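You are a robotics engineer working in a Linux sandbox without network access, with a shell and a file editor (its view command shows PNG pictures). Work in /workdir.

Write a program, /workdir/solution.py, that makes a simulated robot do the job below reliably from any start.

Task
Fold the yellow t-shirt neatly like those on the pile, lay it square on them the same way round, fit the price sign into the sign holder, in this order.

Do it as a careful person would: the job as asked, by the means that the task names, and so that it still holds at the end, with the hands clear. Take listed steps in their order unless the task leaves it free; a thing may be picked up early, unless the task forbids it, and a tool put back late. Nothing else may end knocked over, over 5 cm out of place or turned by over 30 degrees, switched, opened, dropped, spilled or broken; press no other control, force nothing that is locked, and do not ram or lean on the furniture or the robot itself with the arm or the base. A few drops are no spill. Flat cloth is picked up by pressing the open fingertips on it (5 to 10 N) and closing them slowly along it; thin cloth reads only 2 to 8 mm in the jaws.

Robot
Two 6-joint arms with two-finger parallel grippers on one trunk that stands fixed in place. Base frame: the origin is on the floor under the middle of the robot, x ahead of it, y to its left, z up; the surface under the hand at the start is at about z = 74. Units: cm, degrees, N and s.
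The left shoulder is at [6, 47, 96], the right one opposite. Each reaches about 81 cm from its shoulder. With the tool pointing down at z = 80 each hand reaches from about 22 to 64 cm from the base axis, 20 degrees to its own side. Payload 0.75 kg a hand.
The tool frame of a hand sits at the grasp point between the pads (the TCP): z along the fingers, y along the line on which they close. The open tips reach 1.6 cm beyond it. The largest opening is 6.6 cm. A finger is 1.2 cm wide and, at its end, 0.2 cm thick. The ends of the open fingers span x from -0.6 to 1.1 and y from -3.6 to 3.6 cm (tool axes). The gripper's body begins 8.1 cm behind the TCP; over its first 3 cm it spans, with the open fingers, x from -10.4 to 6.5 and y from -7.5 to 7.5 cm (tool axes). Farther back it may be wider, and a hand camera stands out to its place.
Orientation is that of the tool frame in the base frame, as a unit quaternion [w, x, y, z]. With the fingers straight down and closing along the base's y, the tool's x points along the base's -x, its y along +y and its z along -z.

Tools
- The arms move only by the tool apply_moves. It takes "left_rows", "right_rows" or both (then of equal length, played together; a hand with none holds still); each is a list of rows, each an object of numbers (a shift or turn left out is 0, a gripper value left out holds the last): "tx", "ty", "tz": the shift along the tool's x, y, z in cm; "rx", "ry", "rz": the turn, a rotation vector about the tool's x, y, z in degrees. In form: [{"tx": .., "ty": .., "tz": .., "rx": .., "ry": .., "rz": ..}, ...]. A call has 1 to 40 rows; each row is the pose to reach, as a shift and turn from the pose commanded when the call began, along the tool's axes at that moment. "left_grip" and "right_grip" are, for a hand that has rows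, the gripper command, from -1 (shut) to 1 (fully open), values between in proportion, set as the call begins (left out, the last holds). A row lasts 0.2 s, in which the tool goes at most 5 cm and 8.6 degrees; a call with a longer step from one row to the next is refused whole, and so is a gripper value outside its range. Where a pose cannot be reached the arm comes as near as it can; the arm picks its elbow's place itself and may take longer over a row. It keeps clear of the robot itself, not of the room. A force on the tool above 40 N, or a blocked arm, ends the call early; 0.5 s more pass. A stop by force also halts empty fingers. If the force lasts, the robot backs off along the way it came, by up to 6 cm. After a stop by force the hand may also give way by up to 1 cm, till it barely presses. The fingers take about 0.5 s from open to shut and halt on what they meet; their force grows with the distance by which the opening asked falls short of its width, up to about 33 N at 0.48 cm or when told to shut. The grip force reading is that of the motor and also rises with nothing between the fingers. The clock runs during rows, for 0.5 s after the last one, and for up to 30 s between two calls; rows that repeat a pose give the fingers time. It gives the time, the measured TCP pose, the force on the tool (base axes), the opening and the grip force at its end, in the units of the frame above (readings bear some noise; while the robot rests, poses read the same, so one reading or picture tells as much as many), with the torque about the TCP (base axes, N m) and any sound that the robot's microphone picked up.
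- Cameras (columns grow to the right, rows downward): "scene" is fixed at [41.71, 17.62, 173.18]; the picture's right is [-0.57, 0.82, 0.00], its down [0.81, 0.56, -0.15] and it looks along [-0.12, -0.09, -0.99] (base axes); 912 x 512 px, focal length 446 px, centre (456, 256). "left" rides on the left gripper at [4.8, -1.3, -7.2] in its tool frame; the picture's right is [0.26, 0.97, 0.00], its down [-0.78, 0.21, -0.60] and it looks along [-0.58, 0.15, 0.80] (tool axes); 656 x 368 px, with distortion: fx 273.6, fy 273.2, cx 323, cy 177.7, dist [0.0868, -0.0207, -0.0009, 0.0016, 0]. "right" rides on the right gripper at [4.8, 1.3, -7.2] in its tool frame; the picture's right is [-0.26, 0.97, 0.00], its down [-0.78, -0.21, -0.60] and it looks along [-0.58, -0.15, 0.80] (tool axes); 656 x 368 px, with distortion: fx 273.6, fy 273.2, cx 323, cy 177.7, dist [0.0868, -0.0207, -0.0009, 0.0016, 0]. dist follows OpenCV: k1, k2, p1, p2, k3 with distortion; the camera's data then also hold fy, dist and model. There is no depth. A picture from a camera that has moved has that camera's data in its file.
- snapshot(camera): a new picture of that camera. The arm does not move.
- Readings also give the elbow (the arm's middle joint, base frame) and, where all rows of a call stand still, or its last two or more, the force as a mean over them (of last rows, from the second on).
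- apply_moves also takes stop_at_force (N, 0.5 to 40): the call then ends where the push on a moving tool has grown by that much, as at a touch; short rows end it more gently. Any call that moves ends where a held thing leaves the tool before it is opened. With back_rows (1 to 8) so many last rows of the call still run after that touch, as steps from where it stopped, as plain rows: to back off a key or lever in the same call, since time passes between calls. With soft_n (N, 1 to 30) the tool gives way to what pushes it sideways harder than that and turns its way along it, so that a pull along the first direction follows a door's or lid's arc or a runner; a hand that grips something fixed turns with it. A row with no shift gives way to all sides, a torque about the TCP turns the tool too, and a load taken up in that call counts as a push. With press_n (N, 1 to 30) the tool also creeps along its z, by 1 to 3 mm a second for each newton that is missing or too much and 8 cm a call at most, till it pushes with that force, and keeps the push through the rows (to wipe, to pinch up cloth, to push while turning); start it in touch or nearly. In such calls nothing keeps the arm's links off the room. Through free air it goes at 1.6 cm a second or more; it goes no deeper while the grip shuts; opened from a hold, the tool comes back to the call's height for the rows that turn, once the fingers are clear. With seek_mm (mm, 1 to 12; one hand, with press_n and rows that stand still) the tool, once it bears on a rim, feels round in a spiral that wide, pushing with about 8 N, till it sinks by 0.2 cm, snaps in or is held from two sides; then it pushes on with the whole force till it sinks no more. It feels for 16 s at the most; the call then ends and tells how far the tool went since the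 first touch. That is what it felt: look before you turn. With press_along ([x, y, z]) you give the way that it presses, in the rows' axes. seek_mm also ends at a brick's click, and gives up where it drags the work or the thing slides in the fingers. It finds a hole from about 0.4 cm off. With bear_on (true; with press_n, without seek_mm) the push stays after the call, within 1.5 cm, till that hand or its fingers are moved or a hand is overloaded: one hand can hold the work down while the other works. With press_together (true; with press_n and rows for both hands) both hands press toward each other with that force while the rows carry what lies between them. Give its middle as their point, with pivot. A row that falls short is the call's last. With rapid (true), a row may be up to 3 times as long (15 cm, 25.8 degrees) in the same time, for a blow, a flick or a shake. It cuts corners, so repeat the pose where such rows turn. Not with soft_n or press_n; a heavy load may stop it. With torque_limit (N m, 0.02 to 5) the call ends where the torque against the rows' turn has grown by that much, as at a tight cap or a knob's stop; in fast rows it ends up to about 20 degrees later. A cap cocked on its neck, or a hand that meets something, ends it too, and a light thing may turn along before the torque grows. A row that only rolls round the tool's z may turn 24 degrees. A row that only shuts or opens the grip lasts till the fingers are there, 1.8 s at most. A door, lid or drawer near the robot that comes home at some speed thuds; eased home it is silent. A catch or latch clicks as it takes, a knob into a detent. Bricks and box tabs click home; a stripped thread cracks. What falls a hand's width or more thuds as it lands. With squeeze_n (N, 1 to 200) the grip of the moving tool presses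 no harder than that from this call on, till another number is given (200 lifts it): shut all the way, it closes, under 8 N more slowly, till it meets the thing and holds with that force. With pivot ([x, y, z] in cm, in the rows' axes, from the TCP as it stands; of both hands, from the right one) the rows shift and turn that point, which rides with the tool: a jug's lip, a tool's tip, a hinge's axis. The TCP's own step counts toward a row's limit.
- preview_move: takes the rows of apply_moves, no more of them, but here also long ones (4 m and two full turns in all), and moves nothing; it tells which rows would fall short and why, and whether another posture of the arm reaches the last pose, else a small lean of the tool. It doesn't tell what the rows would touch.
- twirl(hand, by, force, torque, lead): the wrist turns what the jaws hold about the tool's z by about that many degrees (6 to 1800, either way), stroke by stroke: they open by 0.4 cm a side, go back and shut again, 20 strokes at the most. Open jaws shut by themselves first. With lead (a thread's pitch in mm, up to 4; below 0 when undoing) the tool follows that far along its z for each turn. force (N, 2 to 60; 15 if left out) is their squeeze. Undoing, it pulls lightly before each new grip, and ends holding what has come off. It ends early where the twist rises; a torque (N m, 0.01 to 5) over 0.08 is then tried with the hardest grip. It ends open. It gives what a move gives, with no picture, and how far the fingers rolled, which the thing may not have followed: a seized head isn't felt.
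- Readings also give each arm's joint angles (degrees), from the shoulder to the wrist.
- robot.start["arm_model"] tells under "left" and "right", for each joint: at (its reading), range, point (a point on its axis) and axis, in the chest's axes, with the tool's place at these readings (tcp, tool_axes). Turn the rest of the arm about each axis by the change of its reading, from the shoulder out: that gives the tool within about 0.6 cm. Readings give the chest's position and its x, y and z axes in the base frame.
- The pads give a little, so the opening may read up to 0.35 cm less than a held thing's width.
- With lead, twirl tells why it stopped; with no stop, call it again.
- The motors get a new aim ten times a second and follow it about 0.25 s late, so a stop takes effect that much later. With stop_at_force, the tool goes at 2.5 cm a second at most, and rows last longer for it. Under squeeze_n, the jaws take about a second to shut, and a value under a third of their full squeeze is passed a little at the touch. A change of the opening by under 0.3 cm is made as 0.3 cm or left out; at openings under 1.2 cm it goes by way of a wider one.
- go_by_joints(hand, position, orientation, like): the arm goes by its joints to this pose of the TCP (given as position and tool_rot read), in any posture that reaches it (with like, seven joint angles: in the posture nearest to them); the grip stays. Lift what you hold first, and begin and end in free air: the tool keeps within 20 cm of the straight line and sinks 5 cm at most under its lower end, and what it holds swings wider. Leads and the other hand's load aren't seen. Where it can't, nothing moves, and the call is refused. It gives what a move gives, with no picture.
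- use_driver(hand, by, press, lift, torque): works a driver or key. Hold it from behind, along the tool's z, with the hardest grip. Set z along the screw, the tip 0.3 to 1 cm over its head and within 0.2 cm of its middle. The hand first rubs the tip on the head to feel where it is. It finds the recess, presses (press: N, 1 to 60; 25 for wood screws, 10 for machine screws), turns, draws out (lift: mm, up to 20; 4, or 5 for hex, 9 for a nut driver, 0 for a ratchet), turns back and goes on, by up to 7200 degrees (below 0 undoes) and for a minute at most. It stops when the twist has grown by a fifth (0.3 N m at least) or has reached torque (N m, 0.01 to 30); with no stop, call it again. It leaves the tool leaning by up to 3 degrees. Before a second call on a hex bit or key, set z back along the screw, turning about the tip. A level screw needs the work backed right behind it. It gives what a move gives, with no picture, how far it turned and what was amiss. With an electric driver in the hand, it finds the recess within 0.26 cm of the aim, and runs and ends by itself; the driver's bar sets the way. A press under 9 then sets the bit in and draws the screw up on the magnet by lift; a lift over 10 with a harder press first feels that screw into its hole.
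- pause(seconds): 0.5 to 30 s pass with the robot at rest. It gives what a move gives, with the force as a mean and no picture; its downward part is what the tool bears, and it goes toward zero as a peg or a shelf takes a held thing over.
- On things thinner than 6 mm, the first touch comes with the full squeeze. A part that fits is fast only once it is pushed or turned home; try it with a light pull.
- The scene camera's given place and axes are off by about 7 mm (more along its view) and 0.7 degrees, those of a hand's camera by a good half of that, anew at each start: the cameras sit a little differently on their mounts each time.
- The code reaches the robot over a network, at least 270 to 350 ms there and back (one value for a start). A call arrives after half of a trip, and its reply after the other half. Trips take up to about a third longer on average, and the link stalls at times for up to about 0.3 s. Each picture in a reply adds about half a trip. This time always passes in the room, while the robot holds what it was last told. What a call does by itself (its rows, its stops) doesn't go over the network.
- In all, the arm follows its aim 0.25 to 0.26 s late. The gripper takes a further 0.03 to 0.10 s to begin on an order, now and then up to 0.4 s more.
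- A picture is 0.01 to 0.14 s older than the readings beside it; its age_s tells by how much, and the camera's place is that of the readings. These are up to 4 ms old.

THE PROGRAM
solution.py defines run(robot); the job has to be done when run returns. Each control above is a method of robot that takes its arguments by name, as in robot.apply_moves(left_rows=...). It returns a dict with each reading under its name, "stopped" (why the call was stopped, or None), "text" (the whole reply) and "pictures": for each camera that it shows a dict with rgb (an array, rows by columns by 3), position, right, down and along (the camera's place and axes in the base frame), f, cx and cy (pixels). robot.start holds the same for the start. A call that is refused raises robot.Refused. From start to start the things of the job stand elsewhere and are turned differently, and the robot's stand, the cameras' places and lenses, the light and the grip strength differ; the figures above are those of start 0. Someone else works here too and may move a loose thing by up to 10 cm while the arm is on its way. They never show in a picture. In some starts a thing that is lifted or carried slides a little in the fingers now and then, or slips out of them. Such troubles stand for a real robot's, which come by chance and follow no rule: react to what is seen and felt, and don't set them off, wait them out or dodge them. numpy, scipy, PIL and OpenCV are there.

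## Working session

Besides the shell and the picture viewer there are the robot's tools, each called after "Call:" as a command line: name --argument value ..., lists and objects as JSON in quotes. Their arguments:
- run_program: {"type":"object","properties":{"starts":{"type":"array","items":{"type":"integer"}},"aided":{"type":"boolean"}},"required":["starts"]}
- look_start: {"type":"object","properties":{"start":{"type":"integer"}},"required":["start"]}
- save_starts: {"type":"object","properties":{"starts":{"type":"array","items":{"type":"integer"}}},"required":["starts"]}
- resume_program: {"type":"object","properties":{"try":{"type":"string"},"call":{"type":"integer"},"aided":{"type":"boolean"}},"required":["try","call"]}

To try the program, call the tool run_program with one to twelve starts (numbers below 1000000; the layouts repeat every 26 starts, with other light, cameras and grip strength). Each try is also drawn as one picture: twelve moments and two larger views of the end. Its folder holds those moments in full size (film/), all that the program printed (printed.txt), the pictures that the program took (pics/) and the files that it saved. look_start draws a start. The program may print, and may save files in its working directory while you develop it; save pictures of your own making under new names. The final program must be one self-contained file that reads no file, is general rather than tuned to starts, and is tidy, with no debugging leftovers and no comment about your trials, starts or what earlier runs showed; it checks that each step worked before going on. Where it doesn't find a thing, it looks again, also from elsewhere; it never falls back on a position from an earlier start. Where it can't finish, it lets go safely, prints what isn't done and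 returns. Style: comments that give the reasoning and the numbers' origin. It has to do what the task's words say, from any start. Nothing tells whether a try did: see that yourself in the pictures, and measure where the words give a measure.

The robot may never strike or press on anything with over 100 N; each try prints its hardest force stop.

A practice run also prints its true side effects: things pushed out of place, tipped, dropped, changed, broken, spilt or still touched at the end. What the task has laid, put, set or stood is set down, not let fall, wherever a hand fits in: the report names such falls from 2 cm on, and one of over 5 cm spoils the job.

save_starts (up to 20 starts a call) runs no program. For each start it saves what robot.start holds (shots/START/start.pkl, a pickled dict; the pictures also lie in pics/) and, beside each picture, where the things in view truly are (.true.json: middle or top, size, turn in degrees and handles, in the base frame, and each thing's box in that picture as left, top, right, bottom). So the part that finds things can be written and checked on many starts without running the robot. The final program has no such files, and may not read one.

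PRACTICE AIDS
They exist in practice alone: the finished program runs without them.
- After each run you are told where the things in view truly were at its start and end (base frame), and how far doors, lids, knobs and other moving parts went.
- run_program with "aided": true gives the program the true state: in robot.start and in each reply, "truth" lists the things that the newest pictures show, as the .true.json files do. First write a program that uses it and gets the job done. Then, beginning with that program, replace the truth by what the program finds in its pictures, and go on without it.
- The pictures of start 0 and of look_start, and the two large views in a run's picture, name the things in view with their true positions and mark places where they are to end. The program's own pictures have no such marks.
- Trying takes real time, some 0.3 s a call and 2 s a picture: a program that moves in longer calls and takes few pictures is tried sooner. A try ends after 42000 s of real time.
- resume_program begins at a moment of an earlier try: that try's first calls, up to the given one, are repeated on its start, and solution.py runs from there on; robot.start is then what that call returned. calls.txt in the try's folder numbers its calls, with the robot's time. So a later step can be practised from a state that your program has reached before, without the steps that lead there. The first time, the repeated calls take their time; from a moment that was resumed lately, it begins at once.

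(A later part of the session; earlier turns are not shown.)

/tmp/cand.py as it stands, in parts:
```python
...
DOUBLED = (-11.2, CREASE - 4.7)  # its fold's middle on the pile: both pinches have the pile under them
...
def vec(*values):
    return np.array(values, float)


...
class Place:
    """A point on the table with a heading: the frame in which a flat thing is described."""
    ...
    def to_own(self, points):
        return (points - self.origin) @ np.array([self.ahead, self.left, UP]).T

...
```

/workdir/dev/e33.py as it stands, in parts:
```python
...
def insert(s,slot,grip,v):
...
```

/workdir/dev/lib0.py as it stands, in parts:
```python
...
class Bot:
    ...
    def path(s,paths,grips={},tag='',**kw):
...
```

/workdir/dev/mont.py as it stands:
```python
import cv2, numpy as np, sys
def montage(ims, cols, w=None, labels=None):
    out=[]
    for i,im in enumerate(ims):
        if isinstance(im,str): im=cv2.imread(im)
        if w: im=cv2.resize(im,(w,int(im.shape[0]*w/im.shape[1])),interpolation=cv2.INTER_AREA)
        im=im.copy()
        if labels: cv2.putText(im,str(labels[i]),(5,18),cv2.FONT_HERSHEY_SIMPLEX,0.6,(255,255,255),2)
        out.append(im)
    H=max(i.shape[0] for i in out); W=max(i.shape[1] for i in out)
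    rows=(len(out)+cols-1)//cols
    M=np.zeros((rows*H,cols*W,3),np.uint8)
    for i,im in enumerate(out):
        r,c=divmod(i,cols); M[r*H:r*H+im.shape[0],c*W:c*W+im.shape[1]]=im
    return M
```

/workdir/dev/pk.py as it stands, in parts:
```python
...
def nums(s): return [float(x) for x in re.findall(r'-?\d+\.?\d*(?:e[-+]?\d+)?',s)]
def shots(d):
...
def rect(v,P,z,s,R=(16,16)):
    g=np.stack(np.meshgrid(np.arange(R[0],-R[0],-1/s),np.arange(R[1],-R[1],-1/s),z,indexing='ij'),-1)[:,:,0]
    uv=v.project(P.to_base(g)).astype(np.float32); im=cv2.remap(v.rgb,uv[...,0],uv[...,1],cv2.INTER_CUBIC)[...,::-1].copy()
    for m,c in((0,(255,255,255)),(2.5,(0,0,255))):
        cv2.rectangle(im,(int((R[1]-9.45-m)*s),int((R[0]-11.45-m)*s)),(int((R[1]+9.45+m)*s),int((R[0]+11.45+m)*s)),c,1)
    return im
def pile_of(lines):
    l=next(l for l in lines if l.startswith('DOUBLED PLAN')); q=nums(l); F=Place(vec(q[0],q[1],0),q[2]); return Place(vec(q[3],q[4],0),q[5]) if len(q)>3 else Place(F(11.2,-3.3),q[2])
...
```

```bash
cd /workdir && cat src/p2.py
```

```text
# ---------------------------------------------------------------- arms

UPPER_ARM, FOREARM, HAND = 30.59, 30.0, 20.0      # from the robot's arm model


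def aim(heading, tilt=0.0):
    """The tool pointing down, then tipped toward the heading; its jaws close level, across it."""
    z = way(heading) * np.sin(np.radians(tilt)) - UP * np.cos(np.radians(tilt))
    y = way(heading + 90)
    return Rot.from_matrix(np.stack([np.cross(y, z), y, z], 1))


def bearing(hand, point):
    return heading_of(point - SHOULDER[hand])


def distance(hand, points):
    return np.linalg.norm((points - SHOULDER[hand])[..., :2], axis=-1)


def reach(z, tilt=None):
    """How far from its shoulder a hand gets at height z, with that tilt or else with the best.

    The shoulder's stop leaves the elbow 30.23 out and at z = 100.65 at the lowest.
    """
    if tilt is None:
        return 30.23 + np.sqrt(np.maximum((FOREARM + HAND) ** 2 - (z - 100.65) ** 2, 0))
    t = np.radians(tilt)
    return 30.23 + HAND * np.sin(t) + np.sqrt(np.maximum(FOREARM ** 2 - (z + HAND * np.cos(t) - 100.65) ** 2, 0))


def forearm(hand, point, turn):
    """For a pose of the tool: the reach to spare (cm) and the direction of the forearm."""
    wrist = point - HAND * turn.apply(UP) - SHOULDER[hand]
    out, span = np.hypot(*wrist[:2]), np.linalg.norm(wrist)
    rise = np.arctan2(wrist[2], out)
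    straight = UPPER_ARM + FOREARM
    spare = straight - span if rise > np.radians(8.75) else FOREARM - np.hypot(out - 30.23, wrist[2] - 4.65)
    span = min(span, straight - 0.01)
    rise += np.arccos((UPPER_ARM ** 2 + span ** 2 - FOREARM ** 2) / (2 * UPPER_ARM * span))
    return spare, unit(wrist - UPPER_ARM * (unit(at(wrist, 0)) * np.cos(rise) + UP * np.sin(rise)))


def posture(hand, point, turn):
    """The reach to spare (cm) and the bend of the wrist (degrees, below 0 if bent upward)."""
    spare, direction = forearm(hand, point, turn)
    along = turn.apply(UP)
    bend = np.degrees(np.arccos(np.clip(direction @ along, -1, 1)))
    return spare, np.copysign(bend, np.cross(direction, along) @ way(bearing(hand, point) + 90))


def swung(pose, pivot, axis, angle):
    turn = Rot.from_rotvec(axis * angle, degrees=True)
    return pivot + turn.apply(pose[0] - pivot), turn * pose[1]


def rolled(hand, pose, angle):
    """The pose after a turn of the forearm about its length."""
    return swung(pose, pose[0] - HAND * pose[1].apply(UP), forearm(hand, *pose)[1], angle)


def true_pose(hand, read, errors):
    """Where a tool is that is read at a pose, given the errors (waist, forearm, x, y) of its arm."""
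    point, turn = swung(rolled(hand, read, errors[1]), SHOULDER[hand], UP, errors[0])
    return point + at(errors[2:], 0), turn


def read_pose(hand, true, errors):
    return rolled(hand, swung((true[0] - at(errors[2:], 0), true[1]), SHOULDER[hand], UP, -errors[0]), -errors[1])


def leaned(hand, point, turn, spare=1.2, wish=0.0):
    """The pose, with the tool tipped away from the shoulder enough to reach the point, and on
    to the lean wished for, as long as the wrist stays bent: a straight one may roll the forearm over."""
    axis = way(bearing(hand, point) - 90)
    for lean in np.arange(0, 125, 1.5):
        option = Rot.from_rotvec(axis * lean, degrees=True) * turn
        room, bend = posture(hand, point, option)
        if bend < 15 or (bend < 114 and room >= spare and lean >= wish):     # the wrist's stop is at 126
            break
    return point, option


def radial(hand, point, tilt=0.0, twist=0.0):
    """The easiest pose at a point: the tool in the arm's own plane, twisted about its length."""
    return leaned(hand, point, aim(bearing(hand, point) + twist), wish=tilt)


def carrying(hand, point, tilt=0.0, twist=0.0):
    """A pose for carrying cloth, aimed higher by the sag of the arm: 2 cm when it is stretched."""
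    out = distance(hand, point)
    point = point + UP * 2 * ramp(out, 50, 78)
    point = point - way(bearing(hand, point)) * max(out - reach(point[2]) + 1, 0)
    return radial(hand, point, tilt, np.clip(twist, -160, 160))


def touching(point, heading, tilt):
    """The pose in which both fingertips rest on a surface at that point."""
    turn = aim(heading, tilt)
    return point - TIP * turn.apply(UP) + UP * 0.5 * np.sin(np.radians(tilt)), turn


def level(hand, point, heading, least=0.0):
    """Heading and tilt for fingertips resting at a point, as near as can be to the heading wished
    for or its opposite. Beyond 50 degrees of tilt the hand's camera would touch the surface."""
    outward, options = bearing(hand, point), []
    for heading in np.linspace(nearest_turn(heading, outward), outward, 9):
        for tilt in np.arange(least, 48, 2.5):
            spare, bend = posture(hand, *touching(point, heading, tilt))
            if spare >= 1 and abs(bend) > 12:
                return heading, tilt
            options.append((spare, heading, tilt))
    return max(options)[1:]


def between(hand, a, b, share):
    """A pose on the way from a to b. Lean and twist are blended as seen from the arm's plane,
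    for a nearly straight wrist that has to lean sideways makes the forearm roll over."""
    def parts(point, turn):
        own = Rot.from_euler("z", -bearing(hand, point), degrees=True) * turn * aim(0).inv()
        x, y, z = own.apply(UP)
        lean = vec(-y, x, 0) * np.arccos(np.clip(z, -1, 1)) / max(np.hypot(x, y), 1e-9)
        return lean + UP * (Rot.from_rotvec(lean).inv() * own).as_rotvec()[2]

    point = a[0] + (b[0] - a[0]) * share
    mixed = parts(*a) * (1 - share) + parts(*b) * share
    return point, (Rot.from_euler("z", bearing(hand, point), degrees=True) * Rot.from_rotvec(at(mixed, 0))
                   * Rot.from_rotvec(UP * mixed[2]) * aim(0))


class Arms:
    """Moves the hands through poses (point, rotation) given in the base frame."""

    def __init__(self, robot):
        self.robot, self.reply = robot, robot.start
        self.errors = {hand: np.zeros(4) for hand in HANDS}
        self.aimed = {hand: self.pose(hand) for hand in HANDS}

    def reading(self, hand):
        w, x, y, z = self.reply[hand + "_tool_rot"]
        return np.array(self.reply[hand + "_position"], float), Rot.from_quat([x, y, z, w])

    def pose(self, hand):
        return true_pose(hand, self.reading(hand), self.errors[hand])

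    def told(self, hand, pose):
        return read_pose(hand, pose, self.errors[hand])

    def set_errors(self, hand, errors):
        self.aimed[hand] = true_pose(hand, self.told(hand, self.aimed[hand]), errors)
        self.errors[hand] = errors

    def tip(self, hand):
        point, turn = self.pose(hand)
        return point + TIP * turn.apply(UP)

    def lag(self, hand):
        """Where the hand is, less where it is told to be: the soft joints trail and sag."""
        return self.pose(hand)[0] - self.aimed[hand][0]

    def opening(self, hand):
        return self.reply[hand + "_opening"]

    def play(self, rows, jaws=None, **options):
        """One row for each pose, jaws being openings in cm. True if all rows ran to their end."""
        for first in range(0, len(next(iter(rows.values()))), 40):
            call = {hand + "_grip": float(np.clip(width / 3.3 - 1, -1, 1)) for hand, width in (jaws or {}).items()}
            for hand, poses in rows.items():
                origin, axes = self.told(hand, self.aimed[hand])
                steps = [[*axes.inv().apply(point - origin), *(axes.inv() * turn).as_rotvec(degrees=True)]
                         for point, turn in (self.told(hand, pose) for pose in poses[first:first + 40])]
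                call[hand + "_rows"] = [dict(zip(("tx", "ty", "tz", "rx", "ry", "rz"), np.round(step, 3).tolist()))
                                        for step in steps]
            self.reply = self.robot.apply_moves(**call, **options)
            cut = bool(self.reply["stopped"]) or "out of reach" in self.reply["text"]
            for hand, poses in rows.items():
                self.aimed[hand] = poses[first:first + 40][-1]
            self.note(rows)  #DEV
            for hand in rows:
                if cut or "press_n" in options or "soft_n" in options:
                    self.aimed[hand] = self.pose(hand)
            if cut:
                return False
        return True

    def cut_up(self, routes, step, keep_in_reach):
        rows = {hand: [] for hand in routes}
        last = dict(self.aimed)
        for goals in zip(*routes.values()):
            goals = dict(zip(routes, goals))
            # A row may turn by 8.6 degrees at most.
            count = max(max(np.linalg.norm(point - last[hand][0]) / step,
                            np.degrees((last[hand][1].inv() * turn).magnitude()) / 7.5)
                        for hand, (point, turn) in goals.items())
            count = max(1, int(np.ceil(count - 1e-6)))
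            for hand, goal in goals.items():
                for i in range(1, count):
                    pose = between(hand, last[hand], goal, i / count)
                    short = keep_in_reach and posture(hand, *pose)[0] < 0.8
                    rows[hand].append(leaned(hand, *pose, spare=0.8) if short else pose)
                rows[hand].append(goal)
            last.update(goals)
        return rows

    def move(self, routes, jaws=None, step=4.5, hold=0, stops=0, **options):
        """Take each hand along its list of poses, in rows of that step, then hold for some rows.

        A call ends at a row that falls short, so the rest is sent again. After a stop that is
        done only so many times, at half the speed, and not if a hand has lost what it held.
        """
        routes = self.cut_up(routes, step, True)
        for attempt in range(5):
            rows = self.cut_up(routes, step, False)
            if self.play({hand: poses + poses[-1:] * hold for hand, poses in rows.items()}, jaws, **options):
                return True
            misses = sum(np.linalg.norm([point - self.pose(hand)[0] for point, _ in poses], axis=1)
                         for hand, poses in routes.items())
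            rest = misses.argmin() + 2
            if self.reply["stopped"]:
                stops, step = stops - 1 if all(self.opening(hand) > HELD for hand in routes) else -1, step / 2
            if stops < 0 or rest >= len(misses):
                break
            routes = {hand: poses[rest:] for hand, poses in routes.items()}
            for hand, poses in routes.items():
                if attempt and f"{hand} hand out of reach" in self.reply["text"] and poses[0][0][2] > 87:
                    self.jump(hand, poses[0])
        return False

    def go(self, hand, *poses, jaws=None, **options):
        return self.move({hand: poses}, None if jaws is None else {hand: jaws}, **options)

    def settle(self, hand, pose, tries=3, **options):
        """Go to a pose, then aim past it by as much as the hand trails."""
        self.go(hand, pose, **options)
        for _ in range(tries):
            miss = pose[0] - self.pose(hand)[0]
            if np.linalg.norm(miss) < 0.15:
                break
            self.go(hand, (self.aimed[hand][0] + 0.8 * miss, pose[1]), hold=1)

    def creep(self, hand, pose, heights, **options):
        """Pass these heights over a pose in a straight line, making up at each for what the hand has
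        missed: the joints' friction takes it 1 cm aside as it begins to rise or sink. False if stopped."""
        return all(self.go(hand, (self.aimed[hand][0] + 0.9 * (pose[0] + UP * height - self.pose(hand)[0]), pose[1]),
                           step=1, hold=1, **options) for height in heights)

    def touch_down(self, poses, jaws):
        """Bring the open fingertips from above to where they just touch, at these poses."""
        self.move({hand: [leaned(hand, point + UP * height, turn, 0.6) for height in (7, 2.4)]
                   for hand, (point, turn) in poses.items()}, jaws)
        self.move({hand: [(point - at(self.lag(hand), -0.3), turn)] for hand, (point, turn) in poses.items()}, step=0.8)

    def lift(self, hands, height, **options):
        return self.move({hand: [leaned(hand, self.aimed[hand][0] + UP * height, self.aimed[hand][1])] for hand in hands}, **options)

    def set_jaws(self, jaws, **options):
        return self.play({hand: [self.aimed[hand]] for hand in jaws}, jaws, **options)

    def pressing(self, hand, force):
        """The options for a call that presses straight down."""
        return {"press_n": force, "press_along": self.aimed[hand][1].inv().apply(-UP).tolist()}

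    def press(self, hand, force):
        """Press straight down, till the hand sinks no more."""
        for _ in range(3):
            before = self.pose(hand)[0][2]
            self.play({hand: [self.aimed[hand]] * 5}, **self.pressing(hand, force))
            if before - self.pose(hand)[0][2] < 0.9:
                return

    def jump(self, hand, pose):
        """Go by the joints, elbow up and forearm unrolled; this also frees a locked, straight arm."""
        point, turn = self.told(hand, pose)
        x, y, z, w = turn.as_quat().tolist()
        waist = bearing(hand, pose[0]) * (1 if hand == "right" else -1)
        try:
            self.reply = self.robot.go_by_joints(hand=hand, position=point.tolist(), orientation=[w, x, y, z],
                                                 like=[float(waist), 0, 0, 90, 0, float(posture(hand, *pose)[1]), 0])
        except self.robot.Refused:
            self.play(self.cut_up(self.cut_up({hand: [pose]}, 4.5, True), 4.5, False))
            return
        self.aimed[hand] = self.pose(hand) if self.reply["stopped"] else pose
        self.note([hand])  #DEV

    def park(self, hands=HANDS):
        """Lift the hands and swing them out to the sides, out of the scene camera's view."""
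        lifts = {hand: [leaned(hand, at(self.aimed[hand][0], max(self.aimed[hand][0][2], 96)), self.aimed[hand][1])]
                 for hand in hands if self.pose(hand)[0][2] < 95}
        if lifts:
            self.move(lifts)
        for hand in hands:
            pose = radial(hand, SHOULDER[hand] + way(30 if hand == "left" else -30) * 30 + UP * 14)
            if np.linalg.norm(self.pose(hand)[0] - pose[0]) > 5:
                self.jump(hand, pose)
```

```bash
cd /workdir && for n in 287 249 256; do echo "== $n"; grep "^CAL" runs/048_start$n/log.txt; awk '/^COLLAR/{f=1} f{print} /^(HELD AT|TROUBLE)/{f=0}' runs/048_start$n/log.txt | grep -v "snap" | cut -c1-230; done; grep -n -B6 -A3 "50 N\|stopped\|Stopped" runs/048_start253/log.txt | cut -c1-260 | head -40
```

```text
== 287
CAL 8 [ 0.21  0.13 -1.87] [-0.84 -0.77 -0.4 ] [ 0.25 -0.97 -0.3   0.01] [-0.1   0.02  0.25 -0.05]
COLLAR [-0.6  0.6] 0.063
[180 hover t=345.6 w=4075] r [61.8 -6.2 91.8] e[-0.2 -0.4 -1.3] F[-7 -4  0] o2.46 g0.0 q[40  0 51  0] | l [46.5 -8.8 92. ] e[-0.1  0.5 -1. ] F[-4  7 -2] o2.46 g0.1 q[39 -1 53  0] 
DISTURBED 0.0
[182 pinch t=348.6 w=4077] r [61.3 -6.6 82. ] e[-0.2 -0.  -0.5] F[2 1 1] o5.37 g0.1 q[ 47  15  42 -16] | l [45.5 -8.6 82.1] e[ 0.   0.4 -0.5] F[ 0 -2  1] o3.96 g0.0 q[ 47 -44  47  68] 
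[183 pinch t=350.0 w=4095] r [61.4 -6.5 80.3] e[-0.3 -0.  -0.1] F[-8 -5  7] o5.35 g0.1 q[ 47  16  40 -17] | l [45.5 -8.6 79.8] e[ 0.   0.8 -0.7] F[-3  5  4] o3.98 g0.4 q[ 46 -45  46  70] 
[184 pinch t=351.8 w=4153] r [61.4 -6.5 80.3] e[-0.2  0.  -0.1] F[-8 -5  8] o5.35 g0.0 q[ 47  16  40 -17] 
[185 pinch t=353.9 w=4219] r [61.6 -6.4 80.2] e[ 0.2  0.  -0.1] F[-2 -1  7] o1.17 g1.6 q[ 46  16  40 -17] 
[186 shut_on_cloth t=355.4 w=4271] r [61.7 -6.4 80.2] e[0.  0.1 0.3] F[-4 -2 10] o0.44 g10.6 q[ 46  16  39 -17] 
[187 shut_on_cloth t=357.8 w=4360] r [61.7 -6.3 80.3] e[0.  0.1 0.4] F[-1  0  2] o0.55 g1.9 q[ 46  17  39 -17] 
[188 shut_on_cloth t=358.8 w=4399] r [61.6 -6.3 80.3] e[-0.   0.2  0.4] F[-2  0  2] o0.35 g31.9 q[ 46  16  39 -17] 
GRIP right [(0.44, 10.6), (0.35, 31.9)]
[189 pinch t=360.6 w=4464] l [45.6 -8.8 79.8] e[ 0.1  0.6 -0.7] F[-4  7  7] o3.98 g0.2 q[ 45 -46  46  70] 
[190 pinch t=361.9 w=4505] l [45.4 -8.9 79.3] e[-0.2 -0.1 -0.5] F[-3  6  4] o1.3 g0.0 q[ 45 -46  46  70] 
[191 shut_on_cloth t=362.9 w=4529] l [45.4 -9.  79. ] e[-0. -0.  0.] F[ 1 -1  1] o0.0 g24.8 q[ 45 -46  46  71] 
GRIP left [(0.0, 24.8)]
[192 pinch t=364.3 w=4568] l [44.9 -9.3 78.9] e[-0.5 -0.4 -0.1] F[-3  2  3] o4.62 g0.2 q[ 45 -46  46  70] 
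[193 pinch t=365.9 w=4614] l [45.8 -8.9 82.2] e[-0.3 -0.  -0.4] F[-1  3  1] o4.64 g0.1 q[ 45 -43  48  67] 
[194 pinch t=367.6 w=4659] l [46.  -8.9 79.9] e[-0.4  0.  -0.5] F[-3  3  2] o4.64 g0.0 q[ 44 -44  46  68] 
[195 pinch t=369.4 w=4717] l [46.2 -9.  79.8] e[-0.2 -0.1 -0.7] F[-4  6  6] o4.66 g0.5 q[ 44 -45  46  69] 
[196 pinch t=370.6 w=4753] l [46.4 -9.1 79.6] e[ 0.2 -0.  -0.1] F[-1  0  4] o1.28 g1.0 q[ 44 -46  45  70] 
[197 shut_on_cloth t=372.2 w=4789] l [46.3 -9.  79.3] e[-0.1  0.  -0. ] F[-2  3  5] o0.0 g24.6 q[ 43 -45  45  70] 
GRIP left [(0.0, 24.6)]
[198 pinch t=373.6 w=4823] l [46.  -9.4 79.2] e[-0.4 -0.3 -0.1] F[-3 -3  4] o5.32 g0.1 q[ 44 -46  45  70] 
[199 pinch t=375.2 w=4856] l [46.4 -8.8 82.2] e[-0.2 -0.  -0.4] F[ 1 -2  1] o5.35 g0.1 q[ 43 -43  48  66] 
[200 pinch t=376.6 w=4891] l [46.6 -8.7 79.9] e[-0.4  0.1 -0.6] F[-2  3  1] o5.35 g0.1 q[ 43 -44  46  68] 
[201 pinch t=378.5 w=4942] l [46.7 -8.8 79.8] e[-0.2  0.  -0.7] F[-4  6  7] o5.37 g0.1 q[ 43 -45  46  68] 
[202 pinch t=380.0 w=4991] l [46.9 -8.7 79.4] e[ 0.2  0.1 -0.4] F[-2  2  5] o1.1 g0.3 q[ 42 -45  46  68] 
[203 shut_on_cloth t=381.5 w=5025] l [46.7 -8.8 79. ] e[-0.2 -0.1 -0.1] F[-4  5  5] o0.2 g0.0 q[ 42 -45  46  69] 
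[204 shut_on_cloth t=382.5 w=5051] l [46.7 -8.8 79. ] e[-0.2 -0.1 -0.2] F[-3  5  4] o0.2 g0.1 q[ 42 -45  46  69] 
[205 shut_on_cloth t=388.3 w=5180] l [46.7 -8.8 78.9] e[-0.2 -0.2 -0.2] F[-3  4  5] o0.2 g0.2 q[ 42 -45  46  69] 
[206 shut_on_cloth t=389.3 w=5200] l [46.7 -8.8 78.9] e[-0.2 -0.2 -0.2] F[-2  4  4] o0.2 g0.3 q[ 42 -45  46  69] 
[207 shut_on_cloth t=395.1 w=5315] l [46.7 -8.9 78.9] e[-0.2 -0.2 -0.2] F[-2  3  4] o0.2 g0.1 q[ 42 -45  46  69] 
[208 shut_on_cloth t=396.8 w=5366] l [46.7 -8.9 78.6] e[-0.2 -0.2 -0.5] F[-1 -1  4] o0.59 g0.0 q[ 42 -45  45  69] 
[209 shut_on_cloth t=397.8 w=5399] l [46.7 -8.9 78.6] e[-0.2 -0.2 -0.5] F[-1 -2  1] o0.0 g25.4 q[ 42 -45  45  69] 
GRIP left [(0.2, 0.0), (0.2, 0.2), (0.2, 0.1), (0.0, 25.4)]
[210 pinch t=399.2 w=5459] l [46.5 -8.8 78.4] e[-0.4 -0.2 -0.7] F[ 0 -3  2] o6.05 g0.0 q[ 42 -45  45  69] 
[211 pinch t=400.9 w=5532] l [47.  -8.8 82.2] e[-0.2 -0.1 -0.3] F[ 0 -1  1] o6.07 g0.0 q[ 42 -42  48  65] 
[212 pinch t=402.3 w=5568] l [47.2 -8.6 79.8] e[-0.3  0.  -0.6] F[-1  2  1] o6.07 g0.0 q[ 42 -43  46  66] 
[213 pinch t=404.2 w=5624] l [47.4 -8.7 79.2] e[-0.2 -0.1 -1.2] F[-3  5  6] o6.07 g0.3 q[ 41 -44  46  67] 
[214 pinch t=405.4 w=5667] l [47.4 -8.7 78.6] e[ 0.   0.  -0.6] F[0 2 2] o1.28 g0.1 q[ 41 -44  45  68] 
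[215 shut_on_cloth t=406.9 w=5710] l [47.3 -8.6 78.2] e[-0.1  0.1 -0.1] F[-2  4  2] o0.0 g24.8 q[ 41 -44  45  68] 
GRIP left [(0.0, 24.8)]
[216 pinch t=408.3 w=5748] l [47.2 -8.7 78.2] e[-0.2 -0.  -0.1] F[-2  1  2] o6.56 g0.2 q[ 41 -44  45  68] 
TROUBLE the fingers get no hold of the cloth
== 249
CAL 8 [ 0.24 -0.07 -1.19] [-0.24  0.09  0.06] [ 0.94 -2.89 -0.03  0.28] [-0.52  1.55 -0.03 -0.26]
COLLAR [-0.4 -0.4] 0.064
[128 hover t=261.6 w=2035] r [62.8 -9.5 91.9] e[-0.4 -0.3 -1.1] F[-7 -5  0] o2.48 g0.0 q[37 -2 58  0] | l [46.1 -7.8 91.9] e[-0.1  0.3 -1.1] F[-5  7 -1] o2.52 g0.0 q[34 -3 62  0] 
DISTURBED 0.0
[130 pinch t=264.6 w=2037] r [62.1 -9.7 81.9] e[-0.3 -0.  -0.6] F[1 0 1] o5.36 g0.1 q[55  2 36  4] | l [44.9 -7.9 82.4] e[-0.   0.3 -0.4] F[ 0 -1  0] o4.0 g0.1 q[ 56 -48  42  70] 
[131 pinch t=266.0 w=2063] r [62.4 -9.6 80.4] e[-0.3  0.   0. ] F[-6 -4  8] o5.36 g0.0 q[55  2 34  4] | l [44.8 -8.1 80.3] e[-0.1  0.4 -0.4] F[-4  8  6] o4.04 g0.1 q[ 54 -50  41  71] 
[132 pinch t=267.9 w=2119] r [62.4 -9.6 80.4] e[-0.2  0.   0. ] F[-7 -4  6] o5.36 g0.0 q[55  2 34  4] 
[133 pinch t=270.3 w=2200] r [62.6 -9.7 80.2] e[ 0.2 -0.1 -0.2] F[-5 -3  8] o1.28 g1.5 q[55  2 33  4] 
[134 shut_on_cloth t=271.8 w=2251] r [62.6 -9.6 80.2] e[-0.   0.1  0.3] F[-5 -3  8] o0.6 g5.4 q[55  2 33  4] 
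[135 shut_on_cloth t=274.7 w=2349] r [62.6 -9.5 80.3] e[-0.   0.2  0.4] F[-1 -1  2] o0.64 g0.8 q[54  2 33  4] 
[136 shut_on_cloth t=275.9 w=2397] r [62.6 -9.5 80.3] e[-0.   0.2  0.4] F[0 0 1] o0.4 g21.2 q[54  2 33  4] 
GRIP right [(0.6, 5.4), (0.4, 21.2)]
[137 pinch t=277.8 w=2461] l [44.8 -8.4 80.4] e[-0.1  0.1 -0.4] F[-3  3  7] o4.0 g0.1 q[ 54 -50  41  72] 
[138 pinch t=279.9 w=2538] l [45.1 -8.5 80.3] e[ 0.3 -0.1 -0.1] F[-1 -1  5] o1.32 g1.0 q[ 54 -51  40  73] 
[139 shut_on_cloth t=281.4 w=2589] l [45.1 -8.5 80.2] e[-0.   0.   0.2] F[-2  2  9] o0.4 g2.3 q[ 54 -51  40  73] 
[140 shut_on_cloth t=283.0 w=2649] l [45.  -8.6 80.1] e[-0.1 -0.1  0.1] F[-3  3  8] o0.44 g0.2 q[ 54 -51  40  73] 
[141 shut_on_cloth t=284.1 w=2687] l [45.  -8.6 80. ] e[-0.1 -0.1  0.1] F[-4  5  9] o0.2 g21.0 q[ 54 -51  40  73] 
GRIP left [(0.4, 2.3), (0.2, 21.0)]
[142 pinch t=285.5 w=2745] l [44.6 -8.8 79.8] e[-0.5 -0.3 -0.2] F[-3  3  7] o4.6 g0.2 q[ 54 -51  40  73] 
[143 pinch t=287.2 w=2806] l [45.2 -8.  81.9] e[-0.3  0.2 -1. ] F[ 0 -1  0] o4.64 g0.1 q[ 54 -47  42  68] 
[144 pinch t=288.7 w=2860] l [45.3 -8.2 80. ] e[-0.5  0.2 -0.7] F[-6  9  8] o4.68 g0.9 q[ 52 -48  41  69] 
[145 pinch t=290.5 w=2922] l [45.4 -8.3 80. ] e[-0.4  0.1 -0.7] F[-4  4  6] o4.68 g0.3 q[ 52 -48  41  70] 
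[146 pinch t=292.9 w=3009] l [45.4 -8.4 79.6] e[ 0.  -0.1 -0.4] F[-4  7  7] o1.12 g0.4 q[ 52 -49  40  70] 
[147 shut_on_cloth t=294.5 w=3066] l [45.4 -8.4 79.5] e[ 0.  -0.   0.2] F[-5  8  8] o0.32 g6.6 q[ 52 -49  40  70] 
[148 shut_on_cloth t=296.0 w=3118] l [45.4 -8.5 79.4] e[ 0.  -0.1  0.1] F[-3  4  6] o0.44 g0.3 q[ 52 -50  40  71] 
[149 shut_on_cloth t=297.2 w=3160] l [45.4 -8.5 79.4] e[ 0.  -0.1  0.1] F[-4  4  6] o0.2 g21.1 q[ 52 -50  40  71] 
GRIP left [(0.32, 6.6), (0.2, 21.1)]
[150 pinch t=298.7 w=3212] l [45.3 -8.6 79.3] e[-0.1 -0.2  0. ] F[-2  0  4] o5.36 g0.1 q[ 52 -50  40  71] 
[151 pinch t=300.4 w=3270] l [46.2 -8.  82.5] e[ 0.1  0.3 -0.4] F[0 0 1] o5.36 g0.1 q[ 52 -47  42  68] 
[152 pinch t=301.8 w=3318] l [46.1 -7.9 79.9] e[ 0.1  0.7 -0.8] F[-4  7  2] o5.36 g0.2 q[ 52 -48  42  70] 
[153 pinch t=303.7 w=3386] l [46.2 -8.1 79.9] e[ 0.2  0.5 -0.9] F[-3  7  6] o5.4 g0.6 q[ 51 -49  41  70] 
[154 pinch t=305.6 w=3459] l [46.2 -8.2 79.3] e[ 0.  -0.1 -0.6] F[-4  7  6] o1.16 g0.8 q[ 51 -50  41  71] 
[155 shut_on_cloth t=307.1 w=3525] l [46.2 -8.4 79. ] e[-0.1 -0.2  0. ] F[-5  6  6] o0.28 g4.6 q[ 50 -50  40  71] 
[156 shut_on_cloth t=308.7 w=3598] l [46.  -8.3 78.7] e[-0.2 -0.1 -0.3] F[-4  5  3] o0.36 g0.9 q[ 50 -49  40  71] 
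[157 shut_on_cloth t=309.9 w=3652] l [46.  -8.3 78.7] e[-0.2 -0.1 -0.3] F[-3  5  2] o0.24 g21.2 q[ 50 -49  41  71] 
GRIP left [(0.28, 4.6), (0.24, 21.2)]
HELD AT [ 3.56 -8.11 77.12] [19.72 -8.39 79.11] [-8.38 -3.28 77.12] [ 7.77 -3.45 79.11] {'right': np.float64(27.92068263097942), 'left': np.float64(-20.07931736902058)}
== 256
CAL 8 [-0.29 -0.21 -0.53] [-0.56  0.07 -0.1 ] [ 0.42 -1.13  0.06  0.15] [-0.45  1.35  0.02 -0.09]
COLLAR [-0.  -0.2] 0.041
[160 hover t=334.9 w=4480] r [ 64.8 -11.4  92. ] e[-0.3 -0.3 -1. ] F[-7 -5 -1] o2.47 g0.0 q[35 -2 57  0] | l [47.6 -8.2 91.9] e[-0.2  0.3 -1.1] F[-5  7 -1] o2.48 g0.1 q[35 -1 56  0] 
DISTURBED 0.0
[162 pinch t=338.4 w=4484] r [ 64.  -11.6  81.9] e[-0.2 -0.1 -0.6] F[0 0 1] o5.37 g0.3 q[52 -1 37  9] | l [46.7 -8.  81.9] e[-0.   0.3 -0.6] F[0 1 1] o3.98 g0.1 q[ 53 -43  38  62] 
[163 pinch t=339.9 w=4513] r [ 64.1 -11.5  80.2] e[-0.3 -0.1 -0.1] F[-7 -4  5] o5.37 g0.0 q[52  0 35  8] | l [46.8 -8.1 80.3] e[ 0.   0.4 -0.1] F[-6  8  9] o3.98 g0.9 q[ 52 -44  38  64] 
[164 pinch t=341.7 w=4578] r [ 64.2 -11.5  80.2] e[-0.2 -0.  -0.1] F[-8 -4  7] o5.36 g0.1 q[52  0 35  8] 
[165 pinch t=343.7 w=4650] r [ 64.4 -11.6  80. ] e[ 0.2 -0.2 -0.2] F[-6 -4  7] o1.07 g2.0 q[52  0 34  8] 
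[166 shut_on_cloth t=344.8 w=4691] r [ 64.5 -11.5  80. ] e[0.1 0.2 0.3] F[-8 -5  8] o0.53 g7.7 q[52  0 34  8] 
[167 shut_on_cloth t=347.3 w=4773] r [ 64.5 -11.4  80.1] e[0.1 0.3 0.4] F[2 2 2] o0.68 g0.9 q[52  0 34  8] 
[168 shut_on_cloth t=348.4 w=4807] r [ 64.5 -11.4  80.1] e[0.1 0.3 0.4] F[-1  0  2] o0.39 g31.9 q[52  0 34  8] 
GRIP right [(0.53, 7.7), (0.39, 31.9)]
[169 pinch t=350.3 w=4864] l [46.8 -8.4 80.3] e[ 0.1  0.2 -0.1] F[-3  3  6] o3.98 g0.8 q[ 52 -45  37  64] 
[170 pinch t=352.0 w=4927] l [46.9 -8.4 80.3] e[ 0.1 -0.1 -0. ] F[-3  5  8] o1.16 g1.9 q[ 51 -45  37  64] 
[171 shut_on_cloth t=353.7 w=4985] l [46.9 -8.5 80.3] e[-0.  -0.   0.3] F[-1  5  8] o0.37 g32.3 q[ 51 -45  37  64] 
GRIP left [(0.37, 32.3)]
HELD AT [ 2.65 -8.27 79.03] [20.03 -8.09 78.82] [-9.04 -4.06 79.03] [ 8.34 -4.57 78.82] {'right': np.float64(23.743733614637215), 'left': np.float64(-24.256266385362785)}
146-[105 pinch t=197.6 w=2150] r [ 57.3 -21.2  75.8] e[-0.2 -0.3 -0.4] F[-8 -4  8] o3.92 g0.1 q[ 47   3  72 -69] 
147-[106 pinch t=199.7 w=2213] r [ 57.4 -21.2  75.8] e[0.1 0.1 0. ] F[-6 -3  6] o1.24 g1.6 q[ 47   3  72 -69] 
148-[107 shut_on_cloth t=201.2 w=2260] r [ 57.5 -21.1  75.8] e[0.1 0.1 0.3] F[-3 -1 11] o0.56 g7.6 q[ 47   3  72 -69] 
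149-[108 shut_on_cloth t=202.7 w=2306] r [ 57.6 -21.1  75.8] e[0.1 0.1 0.3] F[-2 -2 11] o0.44 g20.7 q[ 47   3  72 -69] 
150-[109 shut_on_cloth t=203.9 w=2352] r [ 57.6 -21.   75.8] e[0.2 0.1 0.3] F[-3 -1 11] o0.36 g31.7 q[ 47   3  72 -69] 
151-GRIP right [(0.56, 7.6), (0.36, 31.7)]
152:[110 pinch t=205.0 w=2392] l [50.5 15.5 75.7] e[-0.7 -0.3  0.4] F[1 0 1] o3.28 g0.1 q[ 60   1  67 -50] ['stopped in row 1 (left hand): the force on the tool passed its limit at 50 N (the readings are from after the stop); the commanded pose is now the mea'
153-[111 pinch t=206.6 w=2445] l [51.4 15.  79.1] e[ 0.2 -0.1  0.8] F[-1  1  0] o4.68 g0.1 q[ 59   1  68 -50] 
154-[112 pinch t=207.9 w=2493] l [51.4 15.  77.2] e[ 0.5 -0.2  1. ] F[ 1 -1  2] o4.68 g0.0 q[ 60   1  65 -50] 
155-[113 pinch t=209.7 w=2563] l [51.4 15.  75.8] e[ 0.5 -0.2 -0.4] F[-3  1  4] o4.64 g0.1 q[ 60   1  64 -50] 
```

```bash
cd /workdir && python3 - <<'EOF'
import sys; sys.path.insert(0,'/workdir/dev')
from pk import *
L=[]
for run,n in [('048',287),('048',249),('046',213),('048',256),('048',251),('048',253),('048',261),('046',221)]:
    lines,get=shots(f'/workdir/runs/{run}_start{n}'); P=pile_of(lines)
    hits=[l for l in lines if l.startswith('DOUBLED (')]
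    v=get('^DOUBLED \(',len(hits)-1); q=nums(hits[-1]); F=Place(vec(q[3],q[4],0),q[5])
    s=14; R=(17,17); im=rect(v,P,78.8,s,R)
    inset=max(2.4,-9.7-P.to_own(F.origin)[0])
    for p,c in((F(inset,-8.1),(255,0,0)),(F(0,0),(0,0,0)),(F(0,-8.1),(0,0,0))):
        o=P.to_own(p); cv2.drawMarker(im,(int((R[1]-o[1])*s),int((R[0]-o[0])*s)),c,cv2.MARKER_CROSS,9)
    L.append((im,str(n)))
cv2.imwrite('/workdir/view/a.jpg',montage([a for a,_ in L],4,None,[b for _,b in L]))
EOF
```

```text
<stdin>:7: SyntaxWarning: invalid escape sequence '\('
```

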